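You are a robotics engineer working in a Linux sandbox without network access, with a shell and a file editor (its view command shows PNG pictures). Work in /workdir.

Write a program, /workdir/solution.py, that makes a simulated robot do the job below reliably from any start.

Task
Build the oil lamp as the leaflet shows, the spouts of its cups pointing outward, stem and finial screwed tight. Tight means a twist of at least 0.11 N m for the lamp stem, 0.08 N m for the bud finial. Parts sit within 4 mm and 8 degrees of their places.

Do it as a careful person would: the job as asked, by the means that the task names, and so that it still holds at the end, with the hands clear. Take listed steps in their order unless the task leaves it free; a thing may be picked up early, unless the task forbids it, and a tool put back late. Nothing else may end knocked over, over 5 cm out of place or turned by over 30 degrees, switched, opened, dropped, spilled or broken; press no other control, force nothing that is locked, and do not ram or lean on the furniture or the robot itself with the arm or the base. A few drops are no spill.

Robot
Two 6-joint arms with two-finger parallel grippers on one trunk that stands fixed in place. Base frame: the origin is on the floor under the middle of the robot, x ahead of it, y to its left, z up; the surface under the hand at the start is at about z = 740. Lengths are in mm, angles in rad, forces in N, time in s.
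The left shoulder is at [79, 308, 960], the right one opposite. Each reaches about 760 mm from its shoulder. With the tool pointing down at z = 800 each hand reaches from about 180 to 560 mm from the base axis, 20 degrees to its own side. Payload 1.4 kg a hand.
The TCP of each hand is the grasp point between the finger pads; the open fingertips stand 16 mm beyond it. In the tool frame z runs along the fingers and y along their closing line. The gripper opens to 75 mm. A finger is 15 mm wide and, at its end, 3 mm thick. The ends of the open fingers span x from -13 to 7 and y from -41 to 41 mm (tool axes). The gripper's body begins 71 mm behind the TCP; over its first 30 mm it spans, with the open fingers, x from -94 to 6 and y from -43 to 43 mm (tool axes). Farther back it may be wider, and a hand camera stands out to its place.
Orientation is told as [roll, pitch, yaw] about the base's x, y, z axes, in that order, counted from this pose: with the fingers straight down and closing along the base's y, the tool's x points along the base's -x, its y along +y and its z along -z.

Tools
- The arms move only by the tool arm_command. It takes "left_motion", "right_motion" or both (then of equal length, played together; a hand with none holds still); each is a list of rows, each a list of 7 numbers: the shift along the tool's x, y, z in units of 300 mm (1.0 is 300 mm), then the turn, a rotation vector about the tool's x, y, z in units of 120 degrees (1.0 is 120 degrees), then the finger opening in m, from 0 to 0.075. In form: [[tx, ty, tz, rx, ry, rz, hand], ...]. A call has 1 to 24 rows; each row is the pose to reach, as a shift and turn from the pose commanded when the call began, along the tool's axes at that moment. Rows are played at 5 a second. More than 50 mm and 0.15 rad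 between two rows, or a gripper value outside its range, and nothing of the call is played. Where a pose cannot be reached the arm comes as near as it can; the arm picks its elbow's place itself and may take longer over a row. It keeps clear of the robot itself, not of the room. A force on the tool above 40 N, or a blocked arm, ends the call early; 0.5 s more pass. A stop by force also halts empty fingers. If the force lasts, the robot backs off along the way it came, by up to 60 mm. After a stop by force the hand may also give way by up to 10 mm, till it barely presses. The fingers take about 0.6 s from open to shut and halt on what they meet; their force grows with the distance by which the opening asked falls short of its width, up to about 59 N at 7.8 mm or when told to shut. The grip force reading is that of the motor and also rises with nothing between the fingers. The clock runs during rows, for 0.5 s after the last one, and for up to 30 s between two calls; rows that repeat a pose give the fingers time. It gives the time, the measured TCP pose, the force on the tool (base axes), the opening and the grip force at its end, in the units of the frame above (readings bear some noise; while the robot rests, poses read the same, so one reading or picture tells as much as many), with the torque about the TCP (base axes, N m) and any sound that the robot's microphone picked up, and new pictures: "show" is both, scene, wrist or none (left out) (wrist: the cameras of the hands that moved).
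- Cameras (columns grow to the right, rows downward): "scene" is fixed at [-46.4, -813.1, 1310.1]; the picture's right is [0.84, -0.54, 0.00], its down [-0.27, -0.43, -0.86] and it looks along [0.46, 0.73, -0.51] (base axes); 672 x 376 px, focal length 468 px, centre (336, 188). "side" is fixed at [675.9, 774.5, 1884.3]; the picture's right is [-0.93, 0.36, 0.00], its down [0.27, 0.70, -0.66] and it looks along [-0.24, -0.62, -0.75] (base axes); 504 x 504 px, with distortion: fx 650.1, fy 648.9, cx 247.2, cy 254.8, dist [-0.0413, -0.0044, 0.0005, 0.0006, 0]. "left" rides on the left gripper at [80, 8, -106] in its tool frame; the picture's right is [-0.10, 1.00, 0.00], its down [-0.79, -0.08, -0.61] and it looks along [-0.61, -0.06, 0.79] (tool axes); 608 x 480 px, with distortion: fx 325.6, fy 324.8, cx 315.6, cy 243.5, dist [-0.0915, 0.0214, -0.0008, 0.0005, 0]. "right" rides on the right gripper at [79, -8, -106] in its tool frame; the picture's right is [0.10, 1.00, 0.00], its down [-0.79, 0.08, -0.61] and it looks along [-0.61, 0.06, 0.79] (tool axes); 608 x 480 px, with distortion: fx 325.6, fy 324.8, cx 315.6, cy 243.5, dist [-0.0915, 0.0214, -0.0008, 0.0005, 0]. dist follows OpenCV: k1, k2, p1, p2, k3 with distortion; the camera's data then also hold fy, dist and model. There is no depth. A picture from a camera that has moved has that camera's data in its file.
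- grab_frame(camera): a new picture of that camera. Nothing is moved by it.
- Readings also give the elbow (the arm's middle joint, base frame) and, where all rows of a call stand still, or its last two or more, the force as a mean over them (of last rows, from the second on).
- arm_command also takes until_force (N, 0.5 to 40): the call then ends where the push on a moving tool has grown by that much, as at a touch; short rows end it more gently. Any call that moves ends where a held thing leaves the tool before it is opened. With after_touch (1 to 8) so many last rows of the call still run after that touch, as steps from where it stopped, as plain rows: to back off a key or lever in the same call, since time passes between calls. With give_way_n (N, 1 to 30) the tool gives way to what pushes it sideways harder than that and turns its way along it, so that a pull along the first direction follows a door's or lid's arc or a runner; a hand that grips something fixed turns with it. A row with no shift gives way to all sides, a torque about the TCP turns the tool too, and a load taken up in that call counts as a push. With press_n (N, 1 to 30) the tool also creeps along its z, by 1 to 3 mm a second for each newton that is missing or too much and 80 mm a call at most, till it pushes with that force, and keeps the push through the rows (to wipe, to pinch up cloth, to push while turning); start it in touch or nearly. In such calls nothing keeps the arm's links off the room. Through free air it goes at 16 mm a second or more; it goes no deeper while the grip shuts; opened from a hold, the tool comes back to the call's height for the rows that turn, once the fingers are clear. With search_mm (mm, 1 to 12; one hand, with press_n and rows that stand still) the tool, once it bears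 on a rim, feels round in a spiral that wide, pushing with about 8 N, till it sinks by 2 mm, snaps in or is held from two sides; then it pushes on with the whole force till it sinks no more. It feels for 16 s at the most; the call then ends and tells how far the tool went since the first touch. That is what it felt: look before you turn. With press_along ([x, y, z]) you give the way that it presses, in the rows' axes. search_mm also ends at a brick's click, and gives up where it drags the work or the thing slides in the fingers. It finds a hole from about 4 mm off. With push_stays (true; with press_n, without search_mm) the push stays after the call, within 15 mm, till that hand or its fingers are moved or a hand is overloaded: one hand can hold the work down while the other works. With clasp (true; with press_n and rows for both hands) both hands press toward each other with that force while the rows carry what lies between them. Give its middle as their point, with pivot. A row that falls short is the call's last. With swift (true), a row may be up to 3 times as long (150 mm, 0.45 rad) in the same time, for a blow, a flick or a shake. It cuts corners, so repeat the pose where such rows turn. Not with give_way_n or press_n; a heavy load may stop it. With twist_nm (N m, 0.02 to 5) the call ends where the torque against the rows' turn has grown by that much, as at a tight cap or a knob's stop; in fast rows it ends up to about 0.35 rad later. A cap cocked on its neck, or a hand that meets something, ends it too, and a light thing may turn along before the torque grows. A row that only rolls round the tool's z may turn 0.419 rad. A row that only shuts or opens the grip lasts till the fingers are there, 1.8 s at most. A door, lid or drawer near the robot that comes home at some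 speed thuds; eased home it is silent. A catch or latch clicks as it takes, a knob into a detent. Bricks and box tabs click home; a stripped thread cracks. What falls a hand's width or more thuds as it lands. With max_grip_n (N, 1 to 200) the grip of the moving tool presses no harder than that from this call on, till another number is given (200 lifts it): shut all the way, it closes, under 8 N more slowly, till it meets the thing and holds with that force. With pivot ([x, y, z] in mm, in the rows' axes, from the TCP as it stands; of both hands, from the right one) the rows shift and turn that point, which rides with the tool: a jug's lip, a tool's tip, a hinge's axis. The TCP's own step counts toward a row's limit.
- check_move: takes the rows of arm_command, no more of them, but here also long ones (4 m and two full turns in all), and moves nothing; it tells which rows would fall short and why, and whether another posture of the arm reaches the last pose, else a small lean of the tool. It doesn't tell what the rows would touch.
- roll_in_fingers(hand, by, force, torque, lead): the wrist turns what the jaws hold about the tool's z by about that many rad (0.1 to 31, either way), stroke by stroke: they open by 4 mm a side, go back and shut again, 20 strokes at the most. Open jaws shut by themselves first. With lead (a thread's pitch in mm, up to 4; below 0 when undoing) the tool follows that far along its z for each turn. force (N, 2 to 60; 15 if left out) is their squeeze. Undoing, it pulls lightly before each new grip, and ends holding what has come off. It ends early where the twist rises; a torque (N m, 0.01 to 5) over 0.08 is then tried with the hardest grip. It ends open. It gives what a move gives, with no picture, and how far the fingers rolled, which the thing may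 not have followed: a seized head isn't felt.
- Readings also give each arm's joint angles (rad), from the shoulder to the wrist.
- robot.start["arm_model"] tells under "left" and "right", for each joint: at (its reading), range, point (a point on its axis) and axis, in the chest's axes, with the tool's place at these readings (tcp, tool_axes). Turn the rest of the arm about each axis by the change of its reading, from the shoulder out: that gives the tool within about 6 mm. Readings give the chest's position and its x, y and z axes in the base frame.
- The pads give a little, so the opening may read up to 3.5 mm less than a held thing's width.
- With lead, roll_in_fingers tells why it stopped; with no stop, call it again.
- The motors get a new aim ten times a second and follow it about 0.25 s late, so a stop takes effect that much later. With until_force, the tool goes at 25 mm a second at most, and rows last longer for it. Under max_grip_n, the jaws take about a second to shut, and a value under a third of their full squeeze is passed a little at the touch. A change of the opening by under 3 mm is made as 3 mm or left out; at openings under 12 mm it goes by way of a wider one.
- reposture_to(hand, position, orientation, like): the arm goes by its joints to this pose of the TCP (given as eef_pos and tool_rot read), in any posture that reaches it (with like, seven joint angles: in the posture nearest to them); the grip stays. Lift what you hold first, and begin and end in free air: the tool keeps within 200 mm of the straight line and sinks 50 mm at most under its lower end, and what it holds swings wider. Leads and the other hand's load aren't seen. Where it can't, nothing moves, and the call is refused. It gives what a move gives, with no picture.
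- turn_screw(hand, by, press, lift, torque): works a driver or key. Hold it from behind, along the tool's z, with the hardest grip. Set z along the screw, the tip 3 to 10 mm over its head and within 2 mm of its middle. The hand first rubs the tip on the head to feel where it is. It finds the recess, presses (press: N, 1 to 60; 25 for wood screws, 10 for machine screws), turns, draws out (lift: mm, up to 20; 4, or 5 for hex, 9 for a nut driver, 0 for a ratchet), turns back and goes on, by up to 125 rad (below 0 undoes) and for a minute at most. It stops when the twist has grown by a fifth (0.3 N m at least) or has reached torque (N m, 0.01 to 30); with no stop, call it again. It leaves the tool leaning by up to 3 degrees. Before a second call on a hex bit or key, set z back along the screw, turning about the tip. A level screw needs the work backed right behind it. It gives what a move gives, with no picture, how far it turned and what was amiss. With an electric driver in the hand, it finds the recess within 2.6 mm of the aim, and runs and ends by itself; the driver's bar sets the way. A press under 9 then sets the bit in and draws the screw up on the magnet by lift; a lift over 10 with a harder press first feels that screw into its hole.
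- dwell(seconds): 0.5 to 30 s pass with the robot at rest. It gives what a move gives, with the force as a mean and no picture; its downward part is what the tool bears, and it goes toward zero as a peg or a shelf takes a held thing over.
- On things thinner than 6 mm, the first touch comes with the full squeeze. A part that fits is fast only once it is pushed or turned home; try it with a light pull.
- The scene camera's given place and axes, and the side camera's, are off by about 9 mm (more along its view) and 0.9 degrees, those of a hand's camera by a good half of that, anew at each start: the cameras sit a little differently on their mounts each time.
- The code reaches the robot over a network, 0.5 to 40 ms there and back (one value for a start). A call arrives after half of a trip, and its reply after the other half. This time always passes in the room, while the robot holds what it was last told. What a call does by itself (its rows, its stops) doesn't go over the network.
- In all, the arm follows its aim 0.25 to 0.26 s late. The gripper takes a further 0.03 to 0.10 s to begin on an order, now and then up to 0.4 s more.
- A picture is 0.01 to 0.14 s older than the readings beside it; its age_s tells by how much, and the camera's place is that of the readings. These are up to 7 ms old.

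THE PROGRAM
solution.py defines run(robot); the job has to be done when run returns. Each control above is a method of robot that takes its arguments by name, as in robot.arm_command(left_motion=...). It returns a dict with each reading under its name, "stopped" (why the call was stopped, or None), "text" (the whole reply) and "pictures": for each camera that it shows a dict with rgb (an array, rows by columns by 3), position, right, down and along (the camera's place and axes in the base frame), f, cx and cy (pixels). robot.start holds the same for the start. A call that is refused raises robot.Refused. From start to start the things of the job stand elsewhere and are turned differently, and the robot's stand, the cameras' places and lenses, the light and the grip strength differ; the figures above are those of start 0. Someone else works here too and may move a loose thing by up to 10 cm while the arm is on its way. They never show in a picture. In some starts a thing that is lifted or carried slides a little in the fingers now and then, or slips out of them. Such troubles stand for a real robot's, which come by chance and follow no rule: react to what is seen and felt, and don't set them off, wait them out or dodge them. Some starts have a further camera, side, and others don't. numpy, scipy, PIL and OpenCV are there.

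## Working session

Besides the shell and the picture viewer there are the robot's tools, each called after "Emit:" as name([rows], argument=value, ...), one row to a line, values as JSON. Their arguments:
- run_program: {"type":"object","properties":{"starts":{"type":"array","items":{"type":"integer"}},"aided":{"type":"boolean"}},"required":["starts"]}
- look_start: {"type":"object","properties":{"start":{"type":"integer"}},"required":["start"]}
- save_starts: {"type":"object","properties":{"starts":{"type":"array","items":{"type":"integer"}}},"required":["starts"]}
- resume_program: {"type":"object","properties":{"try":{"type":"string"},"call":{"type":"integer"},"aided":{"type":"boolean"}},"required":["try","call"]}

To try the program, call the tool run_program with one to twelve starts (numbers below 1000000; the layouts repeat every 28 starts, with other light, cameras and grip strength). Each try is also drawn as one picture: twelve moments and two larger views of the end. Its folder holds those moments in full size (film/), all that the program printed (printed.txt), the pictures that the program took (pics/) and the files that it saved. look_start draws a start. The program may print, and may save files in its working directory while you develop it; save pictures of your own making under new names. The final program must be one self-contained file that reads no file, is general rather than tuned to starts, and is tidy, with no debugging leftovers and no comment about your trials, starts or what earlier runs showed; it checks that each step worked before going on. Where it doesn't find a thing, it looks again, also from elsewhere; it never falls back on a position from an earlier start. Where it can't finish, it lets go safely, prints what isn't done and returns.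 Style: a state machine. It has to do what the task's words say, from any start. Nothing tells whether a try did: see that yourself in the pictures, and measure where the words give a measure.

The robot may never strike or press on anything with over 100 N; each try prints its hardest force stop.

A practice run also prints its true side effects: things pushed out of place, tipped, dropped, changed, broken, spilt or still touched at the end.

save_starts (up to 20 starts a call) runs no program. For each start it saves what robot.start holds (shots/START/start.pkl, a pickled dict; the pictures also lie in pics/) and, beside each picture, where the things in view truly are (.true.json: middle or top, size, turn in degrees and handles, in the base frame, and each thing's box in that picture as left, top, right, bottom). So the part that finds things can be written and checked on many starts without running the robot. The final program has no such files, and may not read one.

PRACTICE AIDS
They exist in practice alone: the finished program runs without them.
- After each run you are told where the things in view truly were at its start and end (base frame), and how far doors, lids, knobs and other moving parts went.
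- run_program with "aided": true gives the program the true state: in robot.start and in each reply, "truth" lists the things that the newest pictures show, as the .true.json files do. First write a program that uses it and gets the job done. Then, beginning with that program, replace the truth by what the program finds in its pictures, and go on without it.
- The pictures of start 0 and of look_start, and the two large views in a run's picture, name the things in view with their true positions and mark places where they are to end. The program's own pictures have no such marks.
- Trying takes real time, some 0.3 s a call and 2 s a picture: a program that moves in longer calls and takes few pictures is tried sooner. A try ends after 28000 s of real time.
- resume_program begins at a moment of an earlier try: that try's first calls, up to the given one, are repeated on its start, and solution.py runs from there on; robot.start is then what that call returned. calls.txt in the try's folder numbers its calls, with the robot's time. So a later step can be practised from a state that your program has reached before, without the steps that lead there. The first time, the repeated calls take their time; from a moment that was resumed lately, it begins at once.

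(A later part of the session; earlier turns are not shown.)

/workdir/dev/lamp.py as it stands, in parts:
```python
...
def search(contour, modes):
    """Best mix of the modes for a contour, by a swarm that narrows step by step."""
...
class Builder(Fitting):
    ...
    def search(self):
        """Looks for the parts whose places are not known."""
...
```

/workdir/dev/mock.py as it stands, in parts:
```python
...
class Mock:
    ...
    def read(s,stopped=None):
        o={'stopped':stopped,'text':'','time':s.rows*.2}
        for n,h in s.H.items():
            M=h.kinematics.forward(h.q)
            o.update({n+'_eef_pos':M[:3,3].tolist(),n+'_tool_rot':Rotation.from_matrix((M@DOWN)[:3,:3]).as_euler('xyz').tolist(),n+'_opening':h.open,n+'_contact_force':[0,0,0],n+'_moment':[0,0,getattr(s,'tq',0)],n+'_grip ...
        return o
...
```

```bash
cd /workdir && cat runs/055_start271/printed.txt | head; grep -n "resisted" runs/055_start271/out.txt | cut -c1-250; grep -n "resisted" runs/055_start278/out.txt | cut -c1-250; grep -n "screwed" runs/055_start*/out.txt | awk '{print $1,$3,$(NF-5),$(NF-4),$(NF-3),$(NF-2),$(NF-1),$NF}' | cut -c10-120 | head -100
```

```text
505:86s resisted stopped in row 5 (right hand): the torque grew by the amount asked; the commanded pose is now the measured one [-0.11, 0.16, -0.52]
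940:160s resisted stopped in row 3 (right hand): the torque grew by the amount asked; the commanded pose is now the measured one [0.04, 0.07, -0.19]
945:161s resisted stopped in row 3 (right hand): the torque grew by the amount asked; the commanded pose is now the measured one [-0.11, 0.03, -0.3]
497:99s resisted stopped in row 5 (left hand): the torque grew by the amount asked; the commanded pose is now the measured one [-0.31, -0.42, -0.06]
502:100s resisted stopped in row 24 (left hand): the torque grew by the amount asked; the commanded pose is now the measured one [-0.04, 0.02, -0.24]
974:229s resisted stopped in row 12 (left hand): the torque grew by the amount asked; the commanded pose is now the measured one [0.07, -0.03, -0.22]
start253/out.txt:341:61s 3.94 [-0.09, 0.06, 0.06] [2.6, -2.2, 0.3]
start253/out.txt:345:62s 3.46 [-0.37, -0.32, 0.07] [1.7, -1.8, 0.6]
start253/out.txt:349:63s 3.04 [-0.07, 0.14, 0.07] [3.4, -2.6, -0.4]
start253/out.txt:353:63s 2.37 [-0.3, -0.12, 0.09] [2.8, -1.8, 0.3]
start253/out.txt:357:64s 1.80 [-0.46, -0.23, 0.08] [2.5, -0.9, -0.4]
start253/out.txt:361:65s 1.09 [-0.1, 0.03, 0.09] [3.0, -2.9, 0.1]
start253/out.txt:366:66s -0.07 [0.06, 0.0, 0.47] [1.7, -3.6, 0.0]
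start253/out.txt:645:104s 4.55 [-0.17, -0.35, 0.06] [1.5, -2.1, 1.8]
start253/out.txt:649:105s 4.28 [-0.03, 0.2, 0.09] [3.9, -3.0, 2.8]
start253/out.txt:653:105s 3.79 [0.1, 0.32, 0.05] [4.3, -1.7, 2.7]
start253/out.txt:657:106s 3.44 [0.06, 0.3, 0.07] [3.4, -2.2, 2.9]
start253/out.txt:661:106s 2.87 [-0.02, 0.36, 0.07] [4.8, -1.8, 3.5]
start253/out.txt:665:107s 2.48 [0.04, 0.38, 0.07] [4.3, -2.8, 3.8]
start253/out.txt:669:107s 1.98 [0.04, 0.32, 0.08] [5.5, -3.6, 3.9]
start253/out.txt:673:108s 1.60 [-0.03, 0.21, 0.08] [4.4, -2.3, 3.3]
start253/out.txt:677:108s 0.95 [0.02, 0.22, 0.06] [4.0, -2.0, 1.1]
start253/out.txt:681:109s 0.53 [0.03, 0.28, 0.05] [4.6, -2.4, 2.6]
start253/out.txt:685:109s 0.03 [0.15, 0.36, 0.08] [4.7, -3.6, 3.7]
start253/out.txt:689:110s -0.36 [0.08, 0.33, 0.05] [4.6, -3.3, 2.8]
start253/out.txt:693:110s -0.72 [0.01, 0.24, 0.06] [4.7, -2.5, 3.8]
start253/out.txt:698:112s 0.72 [-0.04, 0.09, 0.43] [-3.6, 3.0, 0.6]
start255/out.txt:440:65s 3.22 [-0.1, 0.02, 0.04] [4.2, -3.8, 1.3]
start255/out.txt:444:66s 2.62 [-0.07, 0.16, 0.08] [4.2, -2.9, 0.4]
start255/out.txt:448:66s 2.34 [-0.25, -0.29, 0.05] [2.5, -1.7, 1.3]
start255/out.txt:452:67s 1.81 [-0.15, -0.32, 0.1] [3.9, -2.0, 1.8]
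start255/out.txt:456:68s 1.40 [-0.17, -0.26, 0.07] [3.1, -2.8, 0.4]
start255/out.txt:460:68s 1.08 [-0.04, 0.09, 0.05] [3.5, -3.0, 0.8]
start255/out.txt:465:70s 0.16 [-0.1, -0.29, 0.49] [3.3, -2.7, -0.5]
start255/out.txt:826:105s 5.20 [0.2, 0.33, 0.05] [5.2, -4.7, 1.5]
start255/out.txt:830:105s 4.79 [0.06, 0.23, 0.05] [5.9, -4.3, -0.2]
start255/out.txt:834:106s 4.46 [0.15, 0.35, 0.06] [6.2, -5.5, 0.7]
start255/out.txt:838:106s 3.92 [-0.07, 0.11, 0.07] [4.1, -3.9, -0.6]
start255/out.txt:842:107s 3.41 [0.24, 0.31, 0.1] [5.3, -4.7, 1.8]
start255/out.txt:846:107s 2.94 [0.15, 0.32, 0.06] [5.5, -3.9, 1.7]
start255/out.txt:850:108s 2.37 [-0.13, 0.14, 0.04] [4.1, -3.4, 0.7]
start255/out.txt:854:108s 2.05 [0.2, 0.36, 0.05] [5.3, -5.0, 0.8]
start255/out.txt:858:109s 1.35 [0.1, 0.23, 0.06] [6.0, -4.2, 0.8]
start255/out.txt:862:109s 0.96 [0.19, 0.35, 0.04] [5.5, -4.3, 0.3]
start255/out.txt:866:110s 0.44 [0.28, 0.44, 0.05] [5.0, -3.2, -1.0]
start255/out.txt:870:110s 0.08 [-0.01, 0.19, 0.06] [4.7, -4.1, 0.1]
start255/out.txt:874:111s -0.46 [-0.12, 0.08, 0.08] [5.0, -4.0, 0.3]
start255/out.txt:879:112s 0.04 [0.02, -0.07, 0.3] [3.8, -2.8, 3.8]
start255/out.txt:884:113s -0.11 [0.29, 0.14, 0.51] [-4.8, 2.9, 0.7]
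start260/out.txt:397:78s 3.81 [0.05, 0.22, 0.06] [4.5, -3.3, 2.4]
start260/out.txt:401:79s 3.40 [-0.19, -0.11, 0.06] [4.2, -1.0, 1.9]
start260/out.txt:405:80s 2.90 [0.0, 0.06, 0.02] [5.1, -2.5, 1.5]
start260/out.txt:409:80s 2.27 [-0.08, -0.1, 0.04] [5.2, -3.3, 1.0]
start260/out.txt:413:81s 1.66 [0.19, 0.3, 0.05] [5.5, -4.2, 2.3]
start260/out.txt:417:81s 0.97 [-0.03, 0.09, 0.05] [4.7, -2.9, 1.9]
start260/out.txt:422:83s 0.62 [0.09, 0.07, 0.56] [5.5, -4.3, 1.5]
start260/out.txt:838:142s 5.68 [0.16, 0.07, 0.07] [-5.9, 1.0, 0.6]
start260/out.txt:843:143s 5.34 [0.11, 0.04, 0.04] [3.2, -3.5, 1.9]
start260/out.txt:847:143s 5.33 [0.17, 0.04, 0.02] [-5.0, 1.9, 0.6]
start260/out.txt:851:144s 5.27 [-0.02, -0.04, 0.09] [-5.4, 3.7, 0.0]
start260/out.txt:855:144s 5.04 [-0.1, -0.05, 0.05] [-5.3, 2.8, -0.2]
start260/out.txt:859:145s 4.69 [-0.08, -0.03, 0.04] [-4.7, 3.0, 0.5]
start260/out.txt:863:145s 4.40 [-0.02, -0.05, 0.11] [-6.1, 3.1, 0.2]
start260/out.txt:867:146s 4.13 [0.07, 0.14, 0.06] [-4.7, 2.1, -0.4]
start260/out.txt:871:146s 3.93 [0.0, 0.17, 0.06] [-4.4, 2.0, 0.7]
start260/out.txt:875:146s 3.54 [0.17, 0.1, 0.05] [-4.5, 2.3, -0.3]
start260/out.txt:879:147s 3.23 [0.06, 0.14, 0.07] [-4.9, 3.1, -0.5]
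start260/out.txt:883:147s 2.76 [-0.04, -0.15, 0.11] [-4.2, 2.5, 0.6]
start260/out.txt:887:148s 2.32 [0.2, 0.08, 0.03] [-4.8, 2.3, -0.2]
start260/out.txt:891:148s 1.99 [0.21, 0.19, 0.08] [-4.3, 2.6, 0.5]
start260/out.txt:895:149s 1.67 [-0.16, -0.13, 0.05] [-4.9, 3.2, 0.0]
start260/out.txt:899:149s 1.39 [-0.08, -0.24, 0.07] [-7.2, 2.9, -0.7]
start260/out.txt:903:150s 0.94 [-0.12, -0.37, 0.03] [-6.2, 4.0, -0.1]
start260/out.txt:908:151s -0.28 [0.11, -0.08, 0.4] [-5.6, 2.1, 0.7]
start264/out.txt:564:90s 2.53 [0.23, 0.26, 0.08] [6.0, -5.4, 1.7]
start264/out.txt:569:91s 2.13 [0.14, 0.29, 0.1] [6.0, -4.3, 1.3]
start264/out.txt:574:92s 1.85 [0.02, 0.2, 0.09] [5.3, -3.9, -0.5]
start264/out.txt:579:92s 0.99 [-0.34, -0.19, 0.09] [3.2, -1.4, -0.5]
start264/out.txt:584:93s 0.57 [0.36, 0.37, 0.05] [6.8, -6.0, 1.4]
start264/out.txt:589:94s 0.11 [0.14, 0.18, 0.07] [7.0, -4.8, 1.7]
start264/out.txt:595:96s -0.49 [-0.11, -0.12, 0.43] [0.7, -1.1, -0.4]
start264/out.txt:947:128s 4.86 [0.09, 0.0, 0.07] [-6.5, 3.5, -0.7]
start264/out.txt:952:129s 4.67 [0.26, 0.54, 0.06] [-3.2, 2.0, 0.7]
start264/out.txt:957:129s 4.34 [0.26, 0.52, 0.08] [-2.8, 1.3, 0.3]
start264/out.txt:962:130s 4.04 [0.17, 0.57, 0.1] [-3.1, 2.2, 0.1]
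start264/out.txt:967:130s 3.70 [0.38, 0.48, 0.07] [-3.3, 1.4, -0.3]
start264/out.txt:972:131s 3.45 [0.25, 0.51, 0.08] [-4.3, 2.2, -0.4]
start264/out.txt:977:131s 2.99 [0.27, 0.46, 0.06] [-3.4, 2.1, -0.6]
start264/out.txt:981:131s 2.79 [0.26, 0.48, 0.09] [-4.2, 2.2, -0.4]
start264/out.txt:986:132s 2.50 [0.24, 0.53, 0.04] [-3.7, 1.5, 1.0]
start264/out.txt:991:132s 2.12 [0.31, 0.54, 0.08] [-3.6, 1.6, 0.4]
start264/out.txt:996:133s 1.65 [0.28, 0.49, 0.06] [-4.1, 2.0, 0.6]
start264/out.txt:1001:133s 1.31 [0.29, 0.43, 0.05] [-3.7, 1.9, 0.2]
start264/out.txt:1006:134s 0.96 [0.08, 0.21, 0.08] [-4.9, 4.1, 0.4]
start264/out.txt:1011:134s 0.66 [0.38, 0.49, 0.04] [-3.7, 1.6, -0.1]
start264/out.txt:1016:135s 0.18 [0.37, 0.46, 0.12] [-4.6, 1.7, 0.7]
start264/out.txt:1021:135s -0.14 [0.15, 0.47, 0.03] [-4.7, 2.5, -0.5]
start264/out.txt:1027:137s -0.90 [0.12, 0.05, 0.39] [-5.6, 1.1, -0.4]
start268/out.txt:379:64s 3.66 [-0.15, 0.11, 0.02] [3.5, -3.0, -0.1]
start268/out.txt:383:65s 3.32 [0.15, 0.16, 0.09] [4.0, -3.8, 0.1]
start268/out.txt:387:65s 2.53 [-0.29, 0.03, 0.04] [5.0, -3.9, 1.1]
start268/out.txt:391:66s 2.28 [-0.36, -0.14, 0.05] [4.8, -2.4, -0.9]
start268/out.txt:395:67s 1.31 [-0.17, 0.07, 0.06] [4.5, -5.3, 0.4]
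start268/out.txt:399:68s 0.99 [-0.46, -0.21, 0.03] [4.1, -2.1, -0.1]
start268/out.txt:404:70s 0.33 [-0.06, -0.09, 0.54] [3.0, -4.7, 0.1]
start268/out.txt:704:114s 5.67 [-0.32, 0.18, 0.08] [4.4, 4.6, 1.6]
```

```bash
cd /workdir && python - <<'E'
import re
L=open('runs/055_start271/out.txt').read().split('\n')
for i,l in enumerate(L):
    m=re.search(r'\[(-?\d+\.\d), (-?\d+\.\d), (-?\d+\.\d)\]$',l)
    if m and max(abs(float(x)) for x in m.groups())>13: print(i,l[:200])
E
grep -n "grip " runs/055_start271/out.txt | tr '\n' ' '; cat runs/055_start271/printed.txt | head; grep -n "again" runs/055_start271/out.txt
```

```text
131 49s down [-3.06 1.41 -0.27][ 0.71 -0.2  1.21] [-6.8, 3.7, 19.5]
363 71s sight#159 0.50 0.47 [-0.42 0.44 13.64][ 0.67 0.65 -0.11] [0.5, 2.6, 13.5]
749 139s down [2.79 0.35 2.84][-0.27 -0.83 -0.62] [-3.9, 3.6, 14.9]
109:42s grip 40.90 126:47s grip 22.80 144:50s grip 6.90 178:51s grip 6.90 202:53s grip 6.90 219:55s grip 7.40 255:60s grip 20.70 273:62s grip 7.40 316:65s grip 20.70 332:69s grip 7.60 344:70s grip 7.40 394:73s grip 21.40 428:76s grip 22.30 446:80s grip 22.10 480:82s grip 22.30 484:83s grip 22.30 488:84s grip 22.30 492:84s grip 22.30 496:85s grip 22.30 500:86s grip 22.30 504:86s grip 22.30 516:89s grip 39.80 549:96s grip 40.00 629:105s grip 40.90 668:112s grip 40.90 744:138s grip 42.80 763:144s grip 40.90 808:147s grip 16.30 845:151s grip 21.20 882:152s grip 20.90 886:153s grip 20.70 890:154s grip 20.70 894:154s grip 20.90 898:155s grip 20.90 902:155s grip 20.70 906:156s grip 20.70 911:156s grip 20.90 915:157s grip 21.20 919:157s grip 20.70 923:158s grip 20.70 927:159s grip 20.90 931:159s grip 21.20 935:160s grip 20.70 939:160s grip 20.70 944:161s grip 20.90 
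```

View /workdir/runs/055_start271/film.png

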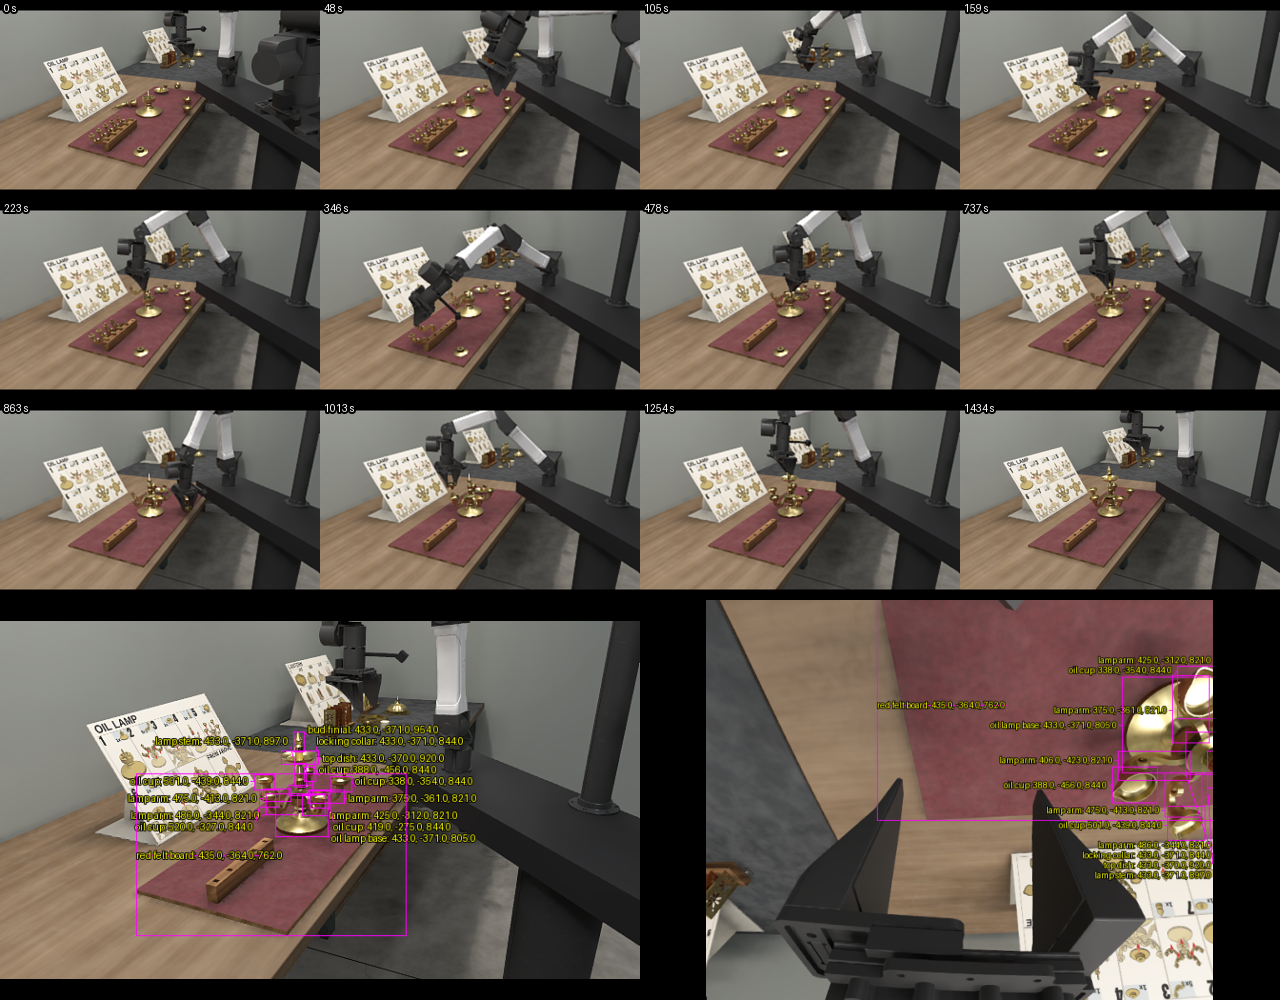

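```bash
cd /workdir && sed -n '100,135p;735,752p' runs/055_start271/out.txt | cut -c1-170; awk 'NR>1{d=$2-p; if($4=="arm_command" && d>0.95 && d<1.6) n++} {p=$2} END{print n}' runs/055_start271/calls.txt; grep -c reposture runs/055_start271/calls.txt
```

```text
41s board [ 436.09 -366.4  749. ][ 0.   0.  -45.17] [ 612.69 -557.76 740. ][ 9.25 22.79 -43.5 ]
41s site [ 441.18 -371.85  749.  ] [ 441.18 -371.85  749.  ] 1.40 1.40
41s STATE choose
41s STATE clear
42s clear cup [ 487.22 -476.3   765.68] 0.11 inf 2.11
42s STATE pick
42s examine#58 cup 0.57 [ 4.25 -0.54 -2. ][-0.07 -0.75 -1.08]
42s refind#59 cup 0.53 217 [ 0.64 -0.09 -0.57][-0.07 0.15 0.02]
42s at grasp [0.46 0.43 0.6 ][0.03 0.22 0.18] [-1.1, 0.7, 1.2]
42s grip 40.90
42s held#60 0.39 0.40 240 [-1.08 -0.18 0.89][-0.46 0.01 -0.24]
42s STATE lay_down
43s set down cup right [ 382.15 -576.47  749.  ] 0.00 0.11 42
43s held#61 0.42 0.41 239 [-0.21 -0.03 0.17][-0.25 -0.32 -0.01]
43s down [1.2 2.08 0.89][ 0.43 -0.08 -0.27] [-0.8, 1.0, 3.5]
44s examine#62 cup 0.57 [1.94 1.42 2.21][ 0.47 -0.12 -0.9 ]
44s STATE choose
44s STATE clear
45s clear stem [ 555.99 -501.29  754.83] 0.39 inf 3.75
45s STATE pick
45s examine#63 stem 0.42 [-0.14 -1.34 -3.62][1.25 0.9 0.35]
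45s retilt#64 stem 0.42 0.42 [ 551.72 -502.62  755.28] 104.22 -15.47
47s retilt#65 finial 0.31 0.34 [ 526.46 -496.06  766.56] 85.75 -17.48
47s anew#66 finial 0.31 [ 528.33 -496.73  765.09] 85.74
47s refind#67 stem 0.46 131 [-0.27 0.19 -0.3 ][-0.2 -0.11 -0.05]
47s at grasp [ 1.94 -0.84 -1.43][0.04 0.57 0.17] [-4.7, 2.5, 1.4]
47s grip 22.80
47s held#68 0.45 0.46 138 [-0.01 -0.04 0.86][0.2 0.36 0.64]
47s STATE lay_down
48s set down stem right [ 157.52 -514.22  762.58] 92.70 4.15 49
49s     moving [-0.15 -0.86 -0.23][ 0.12 -0.03 -0.21]
49s held#69 0.56 0.55 137 [-0.19 -0.  0.28][-0.08 -0.04 0.09]
49s down [-3.06 1.41 -0.27][ 0.71 -0.2  1.21] [-6.8, 3.7, 19.5]
49s examine#70 stem 0.58 [-1.  -0.85 -0.58][1.15 0.12 0.05]
49s STATE choose
49s STATE clear
133s plan cup [ 169.02 -662.54  763.95] right False 0.00 2.75 0.66 0.09 0
133s STATE pick
133s     moving [ 0.1  0.44 -0.79][-0.18 0.03 -0. ]
133s examine#318 cup 0.45 [-0.53 1.54 0.74][ 0.58 -0.87 -76.09]
135s retilt#319 cup 0.45 0.46 [ 166.47 -663.74  760.67] 61.27 -135.53
138s retilt#320 cup 0.46 0.44 [ 166.43 -663.69  760.67] 61.23 -135.01
138s anew#321 cup 0.46 [ 166.55 -663.89  760.23] 61.01
138s refind#322 cup 0.47 195 [-0.04 0.58 -1.41][-0.16 0.  -0.2 ]
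138s at grasp [ 0.05 0.48 -0.8 ][-0.15 -0.31 0.06] [-0.7, -0.1, 2.3]
138s grip 42.80
138s held#323 0.48 0.48 200 [ 0.16 -0.89 0.28][ 0.22 -0.15 0.22]
138s STATE lay_down
139s set down cup right [ 172.03 -531.48  749.  ] 0.00 0.16 56
139s     moving [0.35 0.27 0.17][ 0.04 -0.21 -0.46]
139s held#324 0.58 0.59 198 [-1.02 0.04 1.7 ][-0.33 -0.94 -0.19]
139s down [2.79 0.35 2.84][-0.27 -0.83 -0.62] [-3.9, 3.6, 14.9]
139s     moving [-0.07 -0.44 -0.81][ 0.22 0.  -0.17]
139s examine#325 cup 0.55 [-1.37 0.47 0.62][-0.13 0.97 -0.31]
243
6
```

```bash
cd /workdir && cat tools/build.py && cat src/10_geometry.py src/15_dev.py src/20_mesh.py src/25_parts.py src/27_kinds.py
```

```text
import glob,sys,re
src=''.join(open(f).read() for f in sorted(glob.glob('/workdir/src/*.py')))
open('/workdir/dev/lamp.py','w').write(src)
if 'final' in sys.argv:
    out=''.join(l for l in src.splitlines(True) if not l.rstrip().endswith('#DEV'))
    open('/workdir/solution.py','w').write(out.rstrip()+'\n')
"""Builds the five-armed brass oil lamp.

The hand cameras find the parts by matching meshes to the edges in their pictures. The same
matching calibrates both arms, and lines a held part up with its place. Lengths are in mm,
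angles in rad; poses are 4x4 matrices in the robot's base frame unless they are named otherwise.
"""
import contextlib
import copy
import functools
import time
from collections import namedtuple

import cv2
import numpy as np
from scipy.ndimage import binary_fill_holes
from scipy.optimize import least_squares
from scipy.sparse.csgraph import dijkstra
from scipy.spatial import cKDTree
from scipy.spatial.transform import Rotation

RNG = np.random.default_rng(1)
X, Y, Z = np.eye(3)
DEG = np.pi / 180


# ---------------------------------------------------------------------------------------------
# Geometry
# ---------------------------------------------------------------------------------------------

def norm(v):
    return np.linalg.norm(v, axis=-1)


def unit(v):
    return v / (norm(v)[..., None] + 1e-12)


def wrap(angle, period=2 * np.pi):
    return (angle + period / 2) % period - period / 2


def heading(v):
    return np.arctan2(v[..., 1], v[..., 0])


def toward(angle):
    return np.stack([np.cos(angle), np.sin(angle), np.zeros_like(angle)], -1)


def frame(rotation=np.eye(3), position=(0, 0, 0)):
    rotation, position = np.asarray(rotation), np.asarray(position)
    pose = np.zeros(np.broadcast_shapes(rotation.shape[:-2], position.shape[:-1]) + (4, 4))
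    pose[..., :3, :3], pose[..., :3, 3], pose[..., 3, 3] = rotation, position, 1
    return pose


def shift(*offset):
    return frame(position=offset[0] if len(offset) == 1 else offset)


def turn(vector, about=(0, 0, 0)):
    """Rotation by a rotation vector round a point."""
    rotation = Rotation.from_rotvec(np.reshape(vector, (-1, 3))).as_matrix().reshape(*np.shape(vector), 3)
    return frame(rotation, about - rotation @ np.asarray(about, float))


def spin(angle):
    return turn(np.multiply.outer(angle, Z))


def inv(pose):
    back = np.swapaxes(pose[..., :3, :3], -1, -2)
    return frame(back, -(back @ pose[..., :3, 3:])[..., 0])


def apply(pose, points):
    return np.asarray(points) @ np.swapaxes(pose[..., :3, :3], -1, -2) + (
        pose[..., None, :3, 3] if pose.ndim > 2 and np.ndim(points) > 1 else pose[..., :3, 3])


def nudge(step):
    """Pose of a small step: a shift and a rotation vector."""
    step = np.asarray(step, float)
    return frame(Rotation.from_rotvec(step[..., 3:]).as_matrix(), step[..., :3])


def step_of(pose):
    return np.concatenate([pose[..., :3, 3], Rotation.from_matrix(pose[..., :3, :3]).as_rotvec()], -1)


def lean_of(pose):
    """Angle between a pose's z axis and the vertical."""
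    return np.arccos(np.clip(pose[..., 2, 2], -1, 1))


def freedom(shifts, turns, axes=np.eye(4)):
    """Likely small steps of a body (6 x n): along and round the given axes, in the body's frame."""
    rotation, origin = axes[:3, :3], axes[:3, 3]
    basis = np.block([[rotation, np.cross(origin, rotation.T).T], [np.zeros((3, 3)), rotation]])
    size = np.r_[np.broadcast_to(shifts, 3), np.broadcast_to(turns, 3)]
    return (basis * size)[:, size > 0]


NOTES = []  #DEV
def note(tag, view, items, *values):  #DEV
    import pickle, time  #DEV
    np.set_printoptions(precision=2, suppress=True, linewidth=200)  #DEV
    def text(v):  #DEV
        if isinstance(v, np.ndarray) and v.shape == (6,): return f"{v[:3]}{v[3:] / DEG}".replace("  ", " ")  #DEV
        return f"{v:.2f}" if isinstance(v, (float, np.floating)) else str([int(x) for x in v]) if isinstance(v, list) and v and isinstance(v[0], np.integer) else str(v)  #DEV
    mark = ""  #DEV
    if view is not None:  #DEV
        mark = f"#{len(NOTES)}"; NOTES.append(0)  #DEV
        names = {id(v): k for k, v in globals().items() if isinstance(v, Shape)}  #DEV
        pic = dict(jpg=cv2.imencode(".jpg", view.rgb, [cv2.IMWRITE_JPEG_QUALITY, 97, cv2.IMWRITE_JPEG_SAMPLING_FACTOR, cv2.IMWRITE_JPEG_SAMPLING_FACTOR_444])[1], f=view.focal[0], fy=view.focal[1], cx=view.middle[0] + .5, cy=view.middle[1] + .5, dist=view.dist, right=view.given[:3, 0], down=view.given[:3, 1], along=view.given[:3, 2], position=view.given[:3, 3])  #DEV
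        with open("notes.pkl", "ab") as f: pickle.dump(dict(tag=tag, pic=pic, pose=view.pose, tool=view.tool, joints=view.joints, opening=view.opening, items=[(names.get(id(s)), M) for s, M in items]), f)  #DEV
    print(f"{time.process_time():.0f}s {tag}{mark}", *map(text, values))  #DEV
# ---------------------------------------------------------------------------------------------
# Meshes
# ---------------------------------------------------------------------------------------------

def loft(rings, cap=False):
    """Skin over rings of points that run counter-clockwise as seen from the last ring."""
    rings = np.asarray(rings, float)
    count, size = rings.shape[:2]
    i, j = np.mgrid[:count - 1, :size]
    a, b = i * size + j, i * size + (j + 1) % size
    faces = [np.stack(corners, -1).reshape(-1, 3) for corners in ((a, b, b + size), (a, b + size, a + size))]
    if cap:
        k = np.arange(1, size - 1)
        faces += [np.c_[0 * k, k + 1, k], np.c_[0 * k, k, k + 1] + (count - 1) * size]
    return rings.reshape(-1, 3), np.concatenate(faces)


def lathe(profile, sides=32, at=(0, 0, 0)):
    """Turned body from a profile of (radius, height)."""
    around = toward(np.arange(sides) * 2 * np.pi / sides)
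    return loft([max(r, 0.01) * around + z * Z + at for r, z in profile])


def rectangle(x0, x1, half_width, z):
    return np.array([[x0, -half_width, z], [x1, -half_width, z], [x1, half_width, z], [x0, half_width, z]])


def block(x0, x1, half_width, z0, z1):
    return loft([rectangle(x0, x1, half_width, z0), rectangle(x0, x1, half_width, z1)], cap=True)


def ribbon(path, thickness, width):
    """Bar of rectangular section along a path in the xz plane."""
    path = np.insert(np.asarray(path, float), 1, 0, axis=1)
    across = np.cross(unit(np.gradient(path, axis=0)), Y) * np.reshape(thickness, (-1, 1)) / 2
    side = Y * width / 2
    return loft(np.stack([path - across - side, path - across + side,
                          path + across + side, path + across - side], 1), cap=True)


def thinned(points, spacing):
    return points[np.unique(np.round(points / spacing), axis=0, return_index=True)[1]]


class Shape:
    """Triangle mesh that tells which of its edges show from a viewpoint."""

    def __init__(self, meshes, lines=(), crease=55, brass=True):
        starts = np.cumsum([0] + [len(points) for points, _ in meshes])
        self.points = np.concatenate([points for points, _ in meshes])
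        self.faces = np.concatenate([faces + start for (_, faces), start in zip(meshes, starts)])
        self.lines = np.array(lines, float).reshape(-1, 2, 3)
        self.brass = brass
        self.centre = (self.points.min(0) + self.points.max(0)) / 2
        self.radius = norm(self.points - self.centre).max()
        corners = self.points[self.faces]
        self.normals = unit(np.cross(corners[:, 1] - corners[:, 0], corners[:, 2] - corners[:, 0]))
        self.levels = (self.normals * corners[:, 0]).sum(1)
        edges = np.sort(np.stack([self.faces, np.roll(self.faces, -1, 1)], -1).reshape(-1, 2), 1)
        order = np.lexsort(edges.T)
        shared = np.flatnonzero((np.diff(edges[order], axis=0) == 0).all(1))
        sides = np.c_[order[shared], order[shared + 1]] // 3
        bend = np.prod(self.normals[sides], axis=1).sum(1)
        bent = bend < 0.9999
        self.edges, self.sides = edges[order[shared[bent]]], sides[bent]
        self.sharp = bend[bent] < np.cos(crease * DEG)

    def scatter(self, spacing):
        """Points about that far apart all over the surface."""
        corners = self.points[self.faces]
        area = norm(np.cross(corners[:, 1] - corners[:, 0], corners[:, 2] - corners[:, 0]))
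        faces = RNG.choice(len(area), int(4 * area.sum() / spacing ** 2), p=area / area.sum())
        points = np.r_[self.points, (RNG.dirichlet([1, 1, 1], len(faces))[..., None] * corners[faces]).sum(1)]
        return thinned(points, spacing)

    def skin(self):
        return self.scatter(4 if self.radius < 150 else 10)

    def fine_skin(self):
        return self.scatter(2)

    def outline(self, eye, spacing):
        """Points on silhouettes and creases, the edges' directions, and silhouettes' outward normals."""
        a, b = (self.normals @ eye > self.levels)[self.sides].T
        shown = np.flatnonzero((a != b) | (a & self.sharp))
        ends = np.concatenate([self.points[self.edges[shown]], self.lines])
        outward = np.concatenate([self.normals[self.sides[shown]].sum(1) * (a != b)[shown, None],
                                  np.zeros((len(self.lines), 3))])
        along, ray = ends[:, 1] - ends[:, 0], ends.mean(1) - eye
        size = norm(np.cross(along, ray)) / (ray * ray).sum(1) / spacing
        total = np.cumsum(size)
        marks = np.arange(0.5, total[-1])
        i = np.searchsorted(total, marks)
        part = 1 - (total[i] - marks) / size[i]
        self.src = (np.r_[shown, -1 - np.arange(len(self.lines))][i], part)  #DEV
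        return ends[i, 0] + along[i] * part[:, None], unit(along[i]), outward[i]

    def hides(self, eye, points, depth=0.35):
        """Which of the points lie behind the mesh."""
        hidden = norm(np.cross(unit(points - eye), self.centre - eye)) < self.radius
        if hidden.any():
            facing = self.normals @ eye > self.levels
            corners = (self.points[self.faces[facing]] - eye).astype(np.float32)
            rays = (points[hidden] - eye).astype(np.float32)
            hit = rays @ self.normals[facing].T.astype(np.float32) < (
                self.levels[facing] - self.normals[facing] @ eye - depth).astype(np.float32)
            for i in range(3):
                hit &= rays @ np.cross(corners[:, i], corners[:, (i + 1) % 3]).T <= 0
            hidden[hidden] = hit.any(1)
        return hidden

# ---------------------------------------------------------------------------------------------
# The lamp's parts and the gripper
# ---------------------------------------------------------------------------------------------

TABLE, BOARD = 740.0, 749.0
HUB_TOP, SLOT_RADIUS, STUD_TOP = 78.2, 19.5, 113.0
PEG_AT, PAN_TOP, PEG_TOP = 72.3, 5.6, 14.2
SLOTS = np.arange(5) * 72 * DEG
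ON_PEG = shift(PEG_AT, 0, PAN_TOP - 0.6)

# Sections of a finger: z, front x, back x, thickness, and how far it stands back from the pad.
FINGER = np.array([(-61.85, 6.04, -90, 21.7, 4.2), (-47.1, 6.67, -61.1, 19.4, 2.95), (-10.7, 6.11, -29.75, 6.65, 1.05),
                   (2.77, 6.48, -16.46, 4.95, 0), (16, 6.24, -4.38, 2.77, 0)])


def base_shape():
    body = lathe([(0, 0), (62, 0), (62, 8.9), (21, 26), (12.5, 40), (12.5, 42), (15.8, 45), (15.8, 48), (12, 52),
                  (12, 61.2), (30, 61.2), (30, HUB_TOP), (11, HUB_TOP), (11, 86.8), (3.1, 86.8),
                  (3.1, STUD_TOP), (0, STUD_TOP)], 48)
    mouths = [apply(spin(angle), rectangle(14.85, 25.05, 4.12, HUB_TOP + 0.01)) for angle in SLOTS]
    return Shape([body], [(mouth[i - 1], mouth[i]) for mouth in mouths for i in range(4)], crease=60)


def arm_shape():
    """The origin is where the tenon meets the shoulder, and x runs out to the peg."""
    bar = ribbon([(-4.7, 4.1), (7.5, 4.1), (10.5, 4.1), (13.6, 3.9), (16.7, 2.9), (19.4, 1), (21.3, -1.3), (23, -4),
                  (24.8, -7), (27.3, -10.7), (30.4, -14.2), (34.2, -17.2), (38.5, -19.1), (43, -20), (47.8, -20.2),
                  (52.5, -19.6), (57, -18.2), (61.2, -16.2), (64.9, -13.3), (68.2, -9.7), (70.6, -5.9),
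                  (71.6, -2.5), (71.6, 3.6)], 8.15, 8.15)
    scroll = lathe([(4.2, -4.1), (7.6, -4.1), (7.6, 4.1), (4.2, 4.1), (4.2, -4.1)], 20)
    return Shape([bar, (apply(shift(47.3, 0, -10) @ turn(X * np.pi / 2), scroll[0]), scroll[1]),
                  lathe([(0, 1.6), (5, 1.6), (11, 3.6), (11, PAN_TOP), (0, PAN_TOP)], 24, (PEG_AT, 0, 0)),
                  block(PEG_AT - 3.25, PEG_AT + 3.25, 3.25, PAN_TOP, PEG_TOP), block(-4.7, 4.9, 3.9, -15.5, 0.5)])


def cup_shape():
    """The spout points along x."""
    angles = np.r_[np.arange(-40, 40, 5), np.arange(40, 320, 10)] * DEG
    spout = 7.5 * np.exp(-(wrap(angles) / (17.6 * DEG)) ** 2)
    profile = [(0.01, 0, 0), (10.75, 0, 0), (10.75, 8.2, 0), (20.25, 18.1, 0.36), (21, 27, 1), (19.3, 27, 1),
               (18.55, 19.1, 0.36), (14, 15, 0), (0.01, 15, 0)]
    return Shape([loft([(r + part * spout)[:, None] * toward(angles) + z * Z for r, z, part in profile])])


def finger_shape(opening):
    points, faces = loft([np.array([[back, 0, z], [front, 0, z], [front, thick, z], [back, min(thick, 6), z]])
                          + Y * (opening / 2 + relief) for z, front, back, thick, relief in FINGER], cap=True)
    return Shape([(points, faces), (points * [1, -1, 1], faces[:, ::-1])], crease=60, brass=False)


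BASE, ARM, CUP = base_shape(), arm_shape(), cup_shape()
COLLAR = Shape([lathe([(4.3, 0), (26.2, 0), (26.2, 2.7), (12.9, 5.4), (12.2, 16), (4.3, 16), (4.3, 0)])])
DISH = Shape([lathe([(3.1, 0), (24, 0), (42.1, 12.8), (27, 4), (9.7, 2.9), (8.9, 24), (3.1, 24), (3.1, 0)], 48)])
STEM = Shape([lathe([(0, 0), (12.9, 0), (12.9, 14.1), (8, 17.7), (11.8, 28), (11.8, 30.3), (6.9, 46.1), (6.8, 51.1),
                     (10.9, 54), (10.9, 57.2), (2.6, 57.2), (2.6, 88.8), (1.8, 89.7), (0, 89.7)], 24)])
FINIAL = Shape([lathe([(0, 0), (11, 0), (11, 10.9), (6.4, 13.2), (6.4, 14.6), (10.8, 22.3), (10.8, 25.2), (0.3, 43),
                       (0, 43)], 24)])
# The room that the finished lamp takes above its foot, however it is turned.
CROWN = Shape([lathe([(12, 54), (75, 54), (103, 80), (120, 111), (71, 111), (71, 92), (26, 92), (13, 103), (13, 160),
                      (42, 172), (9, 184), (0, 193)])])


DOWN = np.diag([-1.0, 1.0, -1.0, 1.0])
ROLLS = np.arange(-180, 180, 15) * DEG
BRASS_WEIGHT = 8.3e-5


def standing(place):
    """Pose of the base on the board, from its place (x, y, turn)."""
    return shift(place * [1, 1, 0] + BOARD * Z) @ spin(place[..., 2])


def place_of(pose):
    return np.r_[apply(pose, 70 * Z)[:2], heading(pose[:3, 0])]


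def hold(point, pitch, beyond):
    """Tool pose in a part's frame, leaning toward -x, with the fingertips so far beyond the point.

    The camera is on the tool's lower side where the pitch (in degrees) is above 0, else on its upper side.
    """
    return shift(point) @ spin(np.pi * (pitch < 0)) @ turn(-pitch * DEG * Y) @ DOWN @ shift(1.5, 0, beyond - 16)


def holds_above(point, width, drop, pitches):
    """Holds whose lowest fingertip corner stays that far under the point: (pose, width, cost in fitting)."""
    return [(hold(point, p, min(drop, (drop - 6.3 * abs(np.sin(p * DEG))) / np.cos(p * DEG))), width, (p / 25) ** 2)
            for p in pitches]


def holds_across(point, width, pitches):
    """Holds on a part that lies on its side.

    The steeper ones serve only to lay it elsewhere. A camera on the upper side looks along the part and sees it badly.
    """
    return [(hold(point, side * p, 6.5), width, cost if p < 50 else np.inf)
            for p in pitches for side, cost in ((1, 1.5), (-1, 7))]


def pan_holds():
    """Holds across an arm's pan, for an arm that lies on its side or stands far off."""
    slants = [(90, side * p) for p in (32, 39, 46, 62, 78, 100) for side in (1, -1)] + [(30, 51), (30, 56)]
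    return [(shift(PEG_AT, 0, 4.6) @ spin(way * azimuth * DEG) @ hold((0, 0, 0), p, 7), 22, 2.5 if abs(p) < 50 else np.inf)
            for azimuth, p in slants for way in (1, -1)]


def tipped(*leans):
    return turn(np.multiply.outer(leans, Y) * DEG)


class Kind:
    """A kind of part: its seats on the lamp, how it may lie, and the holds that the fingers can take on it.

    From the mouth of its seat the part's tip sinks by depth, of which thread is screwed; below home it is in.
    Rests are the turns in which it can be set down, and falls those in which it may be found besides.
    Rolls are the turns of a hold round the part's axis, with their costs; without them the part is round.
    The waist is the height of a place on the axis that can be gripped from any side while the part lies.
    """

    def __init__(self, name, shape, holds, seats=(), depth=0, thread=0, tip=(0, 0, 0), rests=(), falls=(), rolls=None,
                 waist=None):
        self.name, self.shape, self.waist = name, shape, waist
        self.seats, self.rests, self.falls = (np.reshape(poses, (-1, 4, 4)) for poses in (seats, rests, falls))
        self.count, self.depth, self.thread, self.tip = len(self.seats), depth, thread, np.array(tip, float)
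        self.home = min(thread + 3, (thread + depth) / 2)
        self.holds, self.widths, self.hold_costs = map(np.array, zip(*holds))
        self.round = rolls is None
        self.rolls, self.roll_costs = (ROLLS, 0 * ROLLS) if self.round else map(np.array, rolls)
        self.grasps = spin(self.rolls)[None] @ self.holds[:, None]
        self.balls = np.insert(thinned(shape.skin, 10), 3, 4, axis=1)
        self.weight = abs(np.linalg.det(shape.points[shape.faces]).sum()) / 6 * BRASS_WEIGHT

    def tip_offset(self, pose):
        """How far the tip is from its place, for a pose in the seat's frame."""
        return apply(pose, self.tip) - self.tip

    def resting(self, turns, spots):
        """Poses with these turns in which the part's middle is over the spots and it touches their level."""
        lowest = (turns[..., 2, :3] @ self.shape.points.T).min(-1)
        middle = apply(turns, self.shape.centre)
        return shift(spots - middle * [1, 1, 0] - lowest[..., None] * Z) @ turns


PITCHES, STEEP, ACROSS = (0, 5, 10, 15, 20, 25, 30, 38), (0, 8, 16, 24, 32, 42), (40, 44, 48, 70, 90, 110, 122)
BASES = Kind("base", BASE, holds_above((0, 0, 70), 60, 8, PITCHES + (46,)))
ARMS = Kind("arm", ARM, holds_above((5.5, 0, 6), 8.2, 4.5, PITCHES + (46,)) + pan_holds(),
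            spin(SLOTS) @ shift(SLOT_RADIUS, 0, HUB_TOP), 15.4, tip=(0, 0, -15.5),
            rests=[*tipped(-2.5) @ turn(np.outer([1, -1], X) * 78.5 * DEG), *tipped(-10)], rolls=([0.0], [0.0]))
COLLARS = Kind("collar", COLLAR, holds_above((0, 0, 14), 25, 7.5, PITCHES + (-15, -30, 46)), shift(0, 0, 86.8), 26.2,
               rests=tipped(0), falls=tipped(180))
STEMS = Kind("stem", STEM, holds_above((0, 0, 29), 23.6, 10, STEEP) + holds_across((0, 0, 29), 23.6, ACROSS),
             shift(0, 0, 102.8), 10.2, 4, rests=tipped(0, 92.7), waist=29)
CUPS = Kind("cup", CUP,
            holds_above((0, 0, 24), 42, 11, PITCHES + (-15, -30, -38)) + holds_across((0, 0, 23), 42, (48, 65, 90)),
            ARMS.seats @ ON_PEG, 8.6, rests=tipped(0, 62),
            falls=[*tipped(62) @ spin(np.array([-45, 45, -100, 100, 180]) * DEG), *tipped(180)],
            rolls=(ROLLS, 0.3 * np.sin(ROLLS) ** 2 + 8 * np.sin(ROLLS) ** 8), waist=21)
DISHES = Kind("dish", DISH, holds_above((0, 0, 18), 18.3, 11, PITCHES + (-15, -30, 46)), shift(0, 0, 160), 32.8,
              rests=tipped(0), falls=tipped(165))
FINIALS = Kind("finial", FINIAL, holds_above((0, 0, 17), 22, 13, STEEP) + holds_across((0, 0, 21), 22, ACROSS),
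               shift(0, 0, 184), 8.6, 5.5, rests=tipped(0, 90), waist=21)
LEANS = np.array([spin(k * 2 * np.pi / count) @ tipped(lean)[0]
                  for lean, count in ((0, 1), (22, 6), (45, 10), (68, 12)) for k in range(count)])
SLANTS = spin(ROLLS)[:, None] @ np.array([hold((0, 0, 0), p, 6.5) for p in (-43, -36, -25, 0, 25, 36, 43, 46, 48)])
LEAFLET_ORDER = (ARMS, COLLARS, STEMS, CUPS, DISHES, FINIALS)


@functools.lru_cache(64)
def gripper_balls(opening):
    """Balls (x, y, z, radius) that fill the gripper, its camera and the wrist."""
    balls = []
    for z in (14, 8, 1, -8, -19, -32, -47, -58):
        _, front, back, thick, relief = (np.interp(z, FINGER[:, 0], column) for column in FINGER.T)
        radius = max(thick / 2, 2)
        count = int((front - back) / (2 * radius + 4)) + 1
        for x, r in np.linspace([front - radius, radius], [back + min(radius, 4), min(radius, 4)], count + 1):
            balls += [(x, side * (opening / 2 + relief + r), z, r) for side in (1, -1)]
    balls += [(x, y, -87, 20) for x in (-76, -44, -12) for y in (-36, 0, 36)]
    balls += [(-44, 0, -125, 36), (-44, 0, -180, 38), (-44, 0, -235, 50), (15, 0, -120, 14), (48, 0, -120, 14),
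              (87, 0, -116, 21)]
    return np.array(balls)
```

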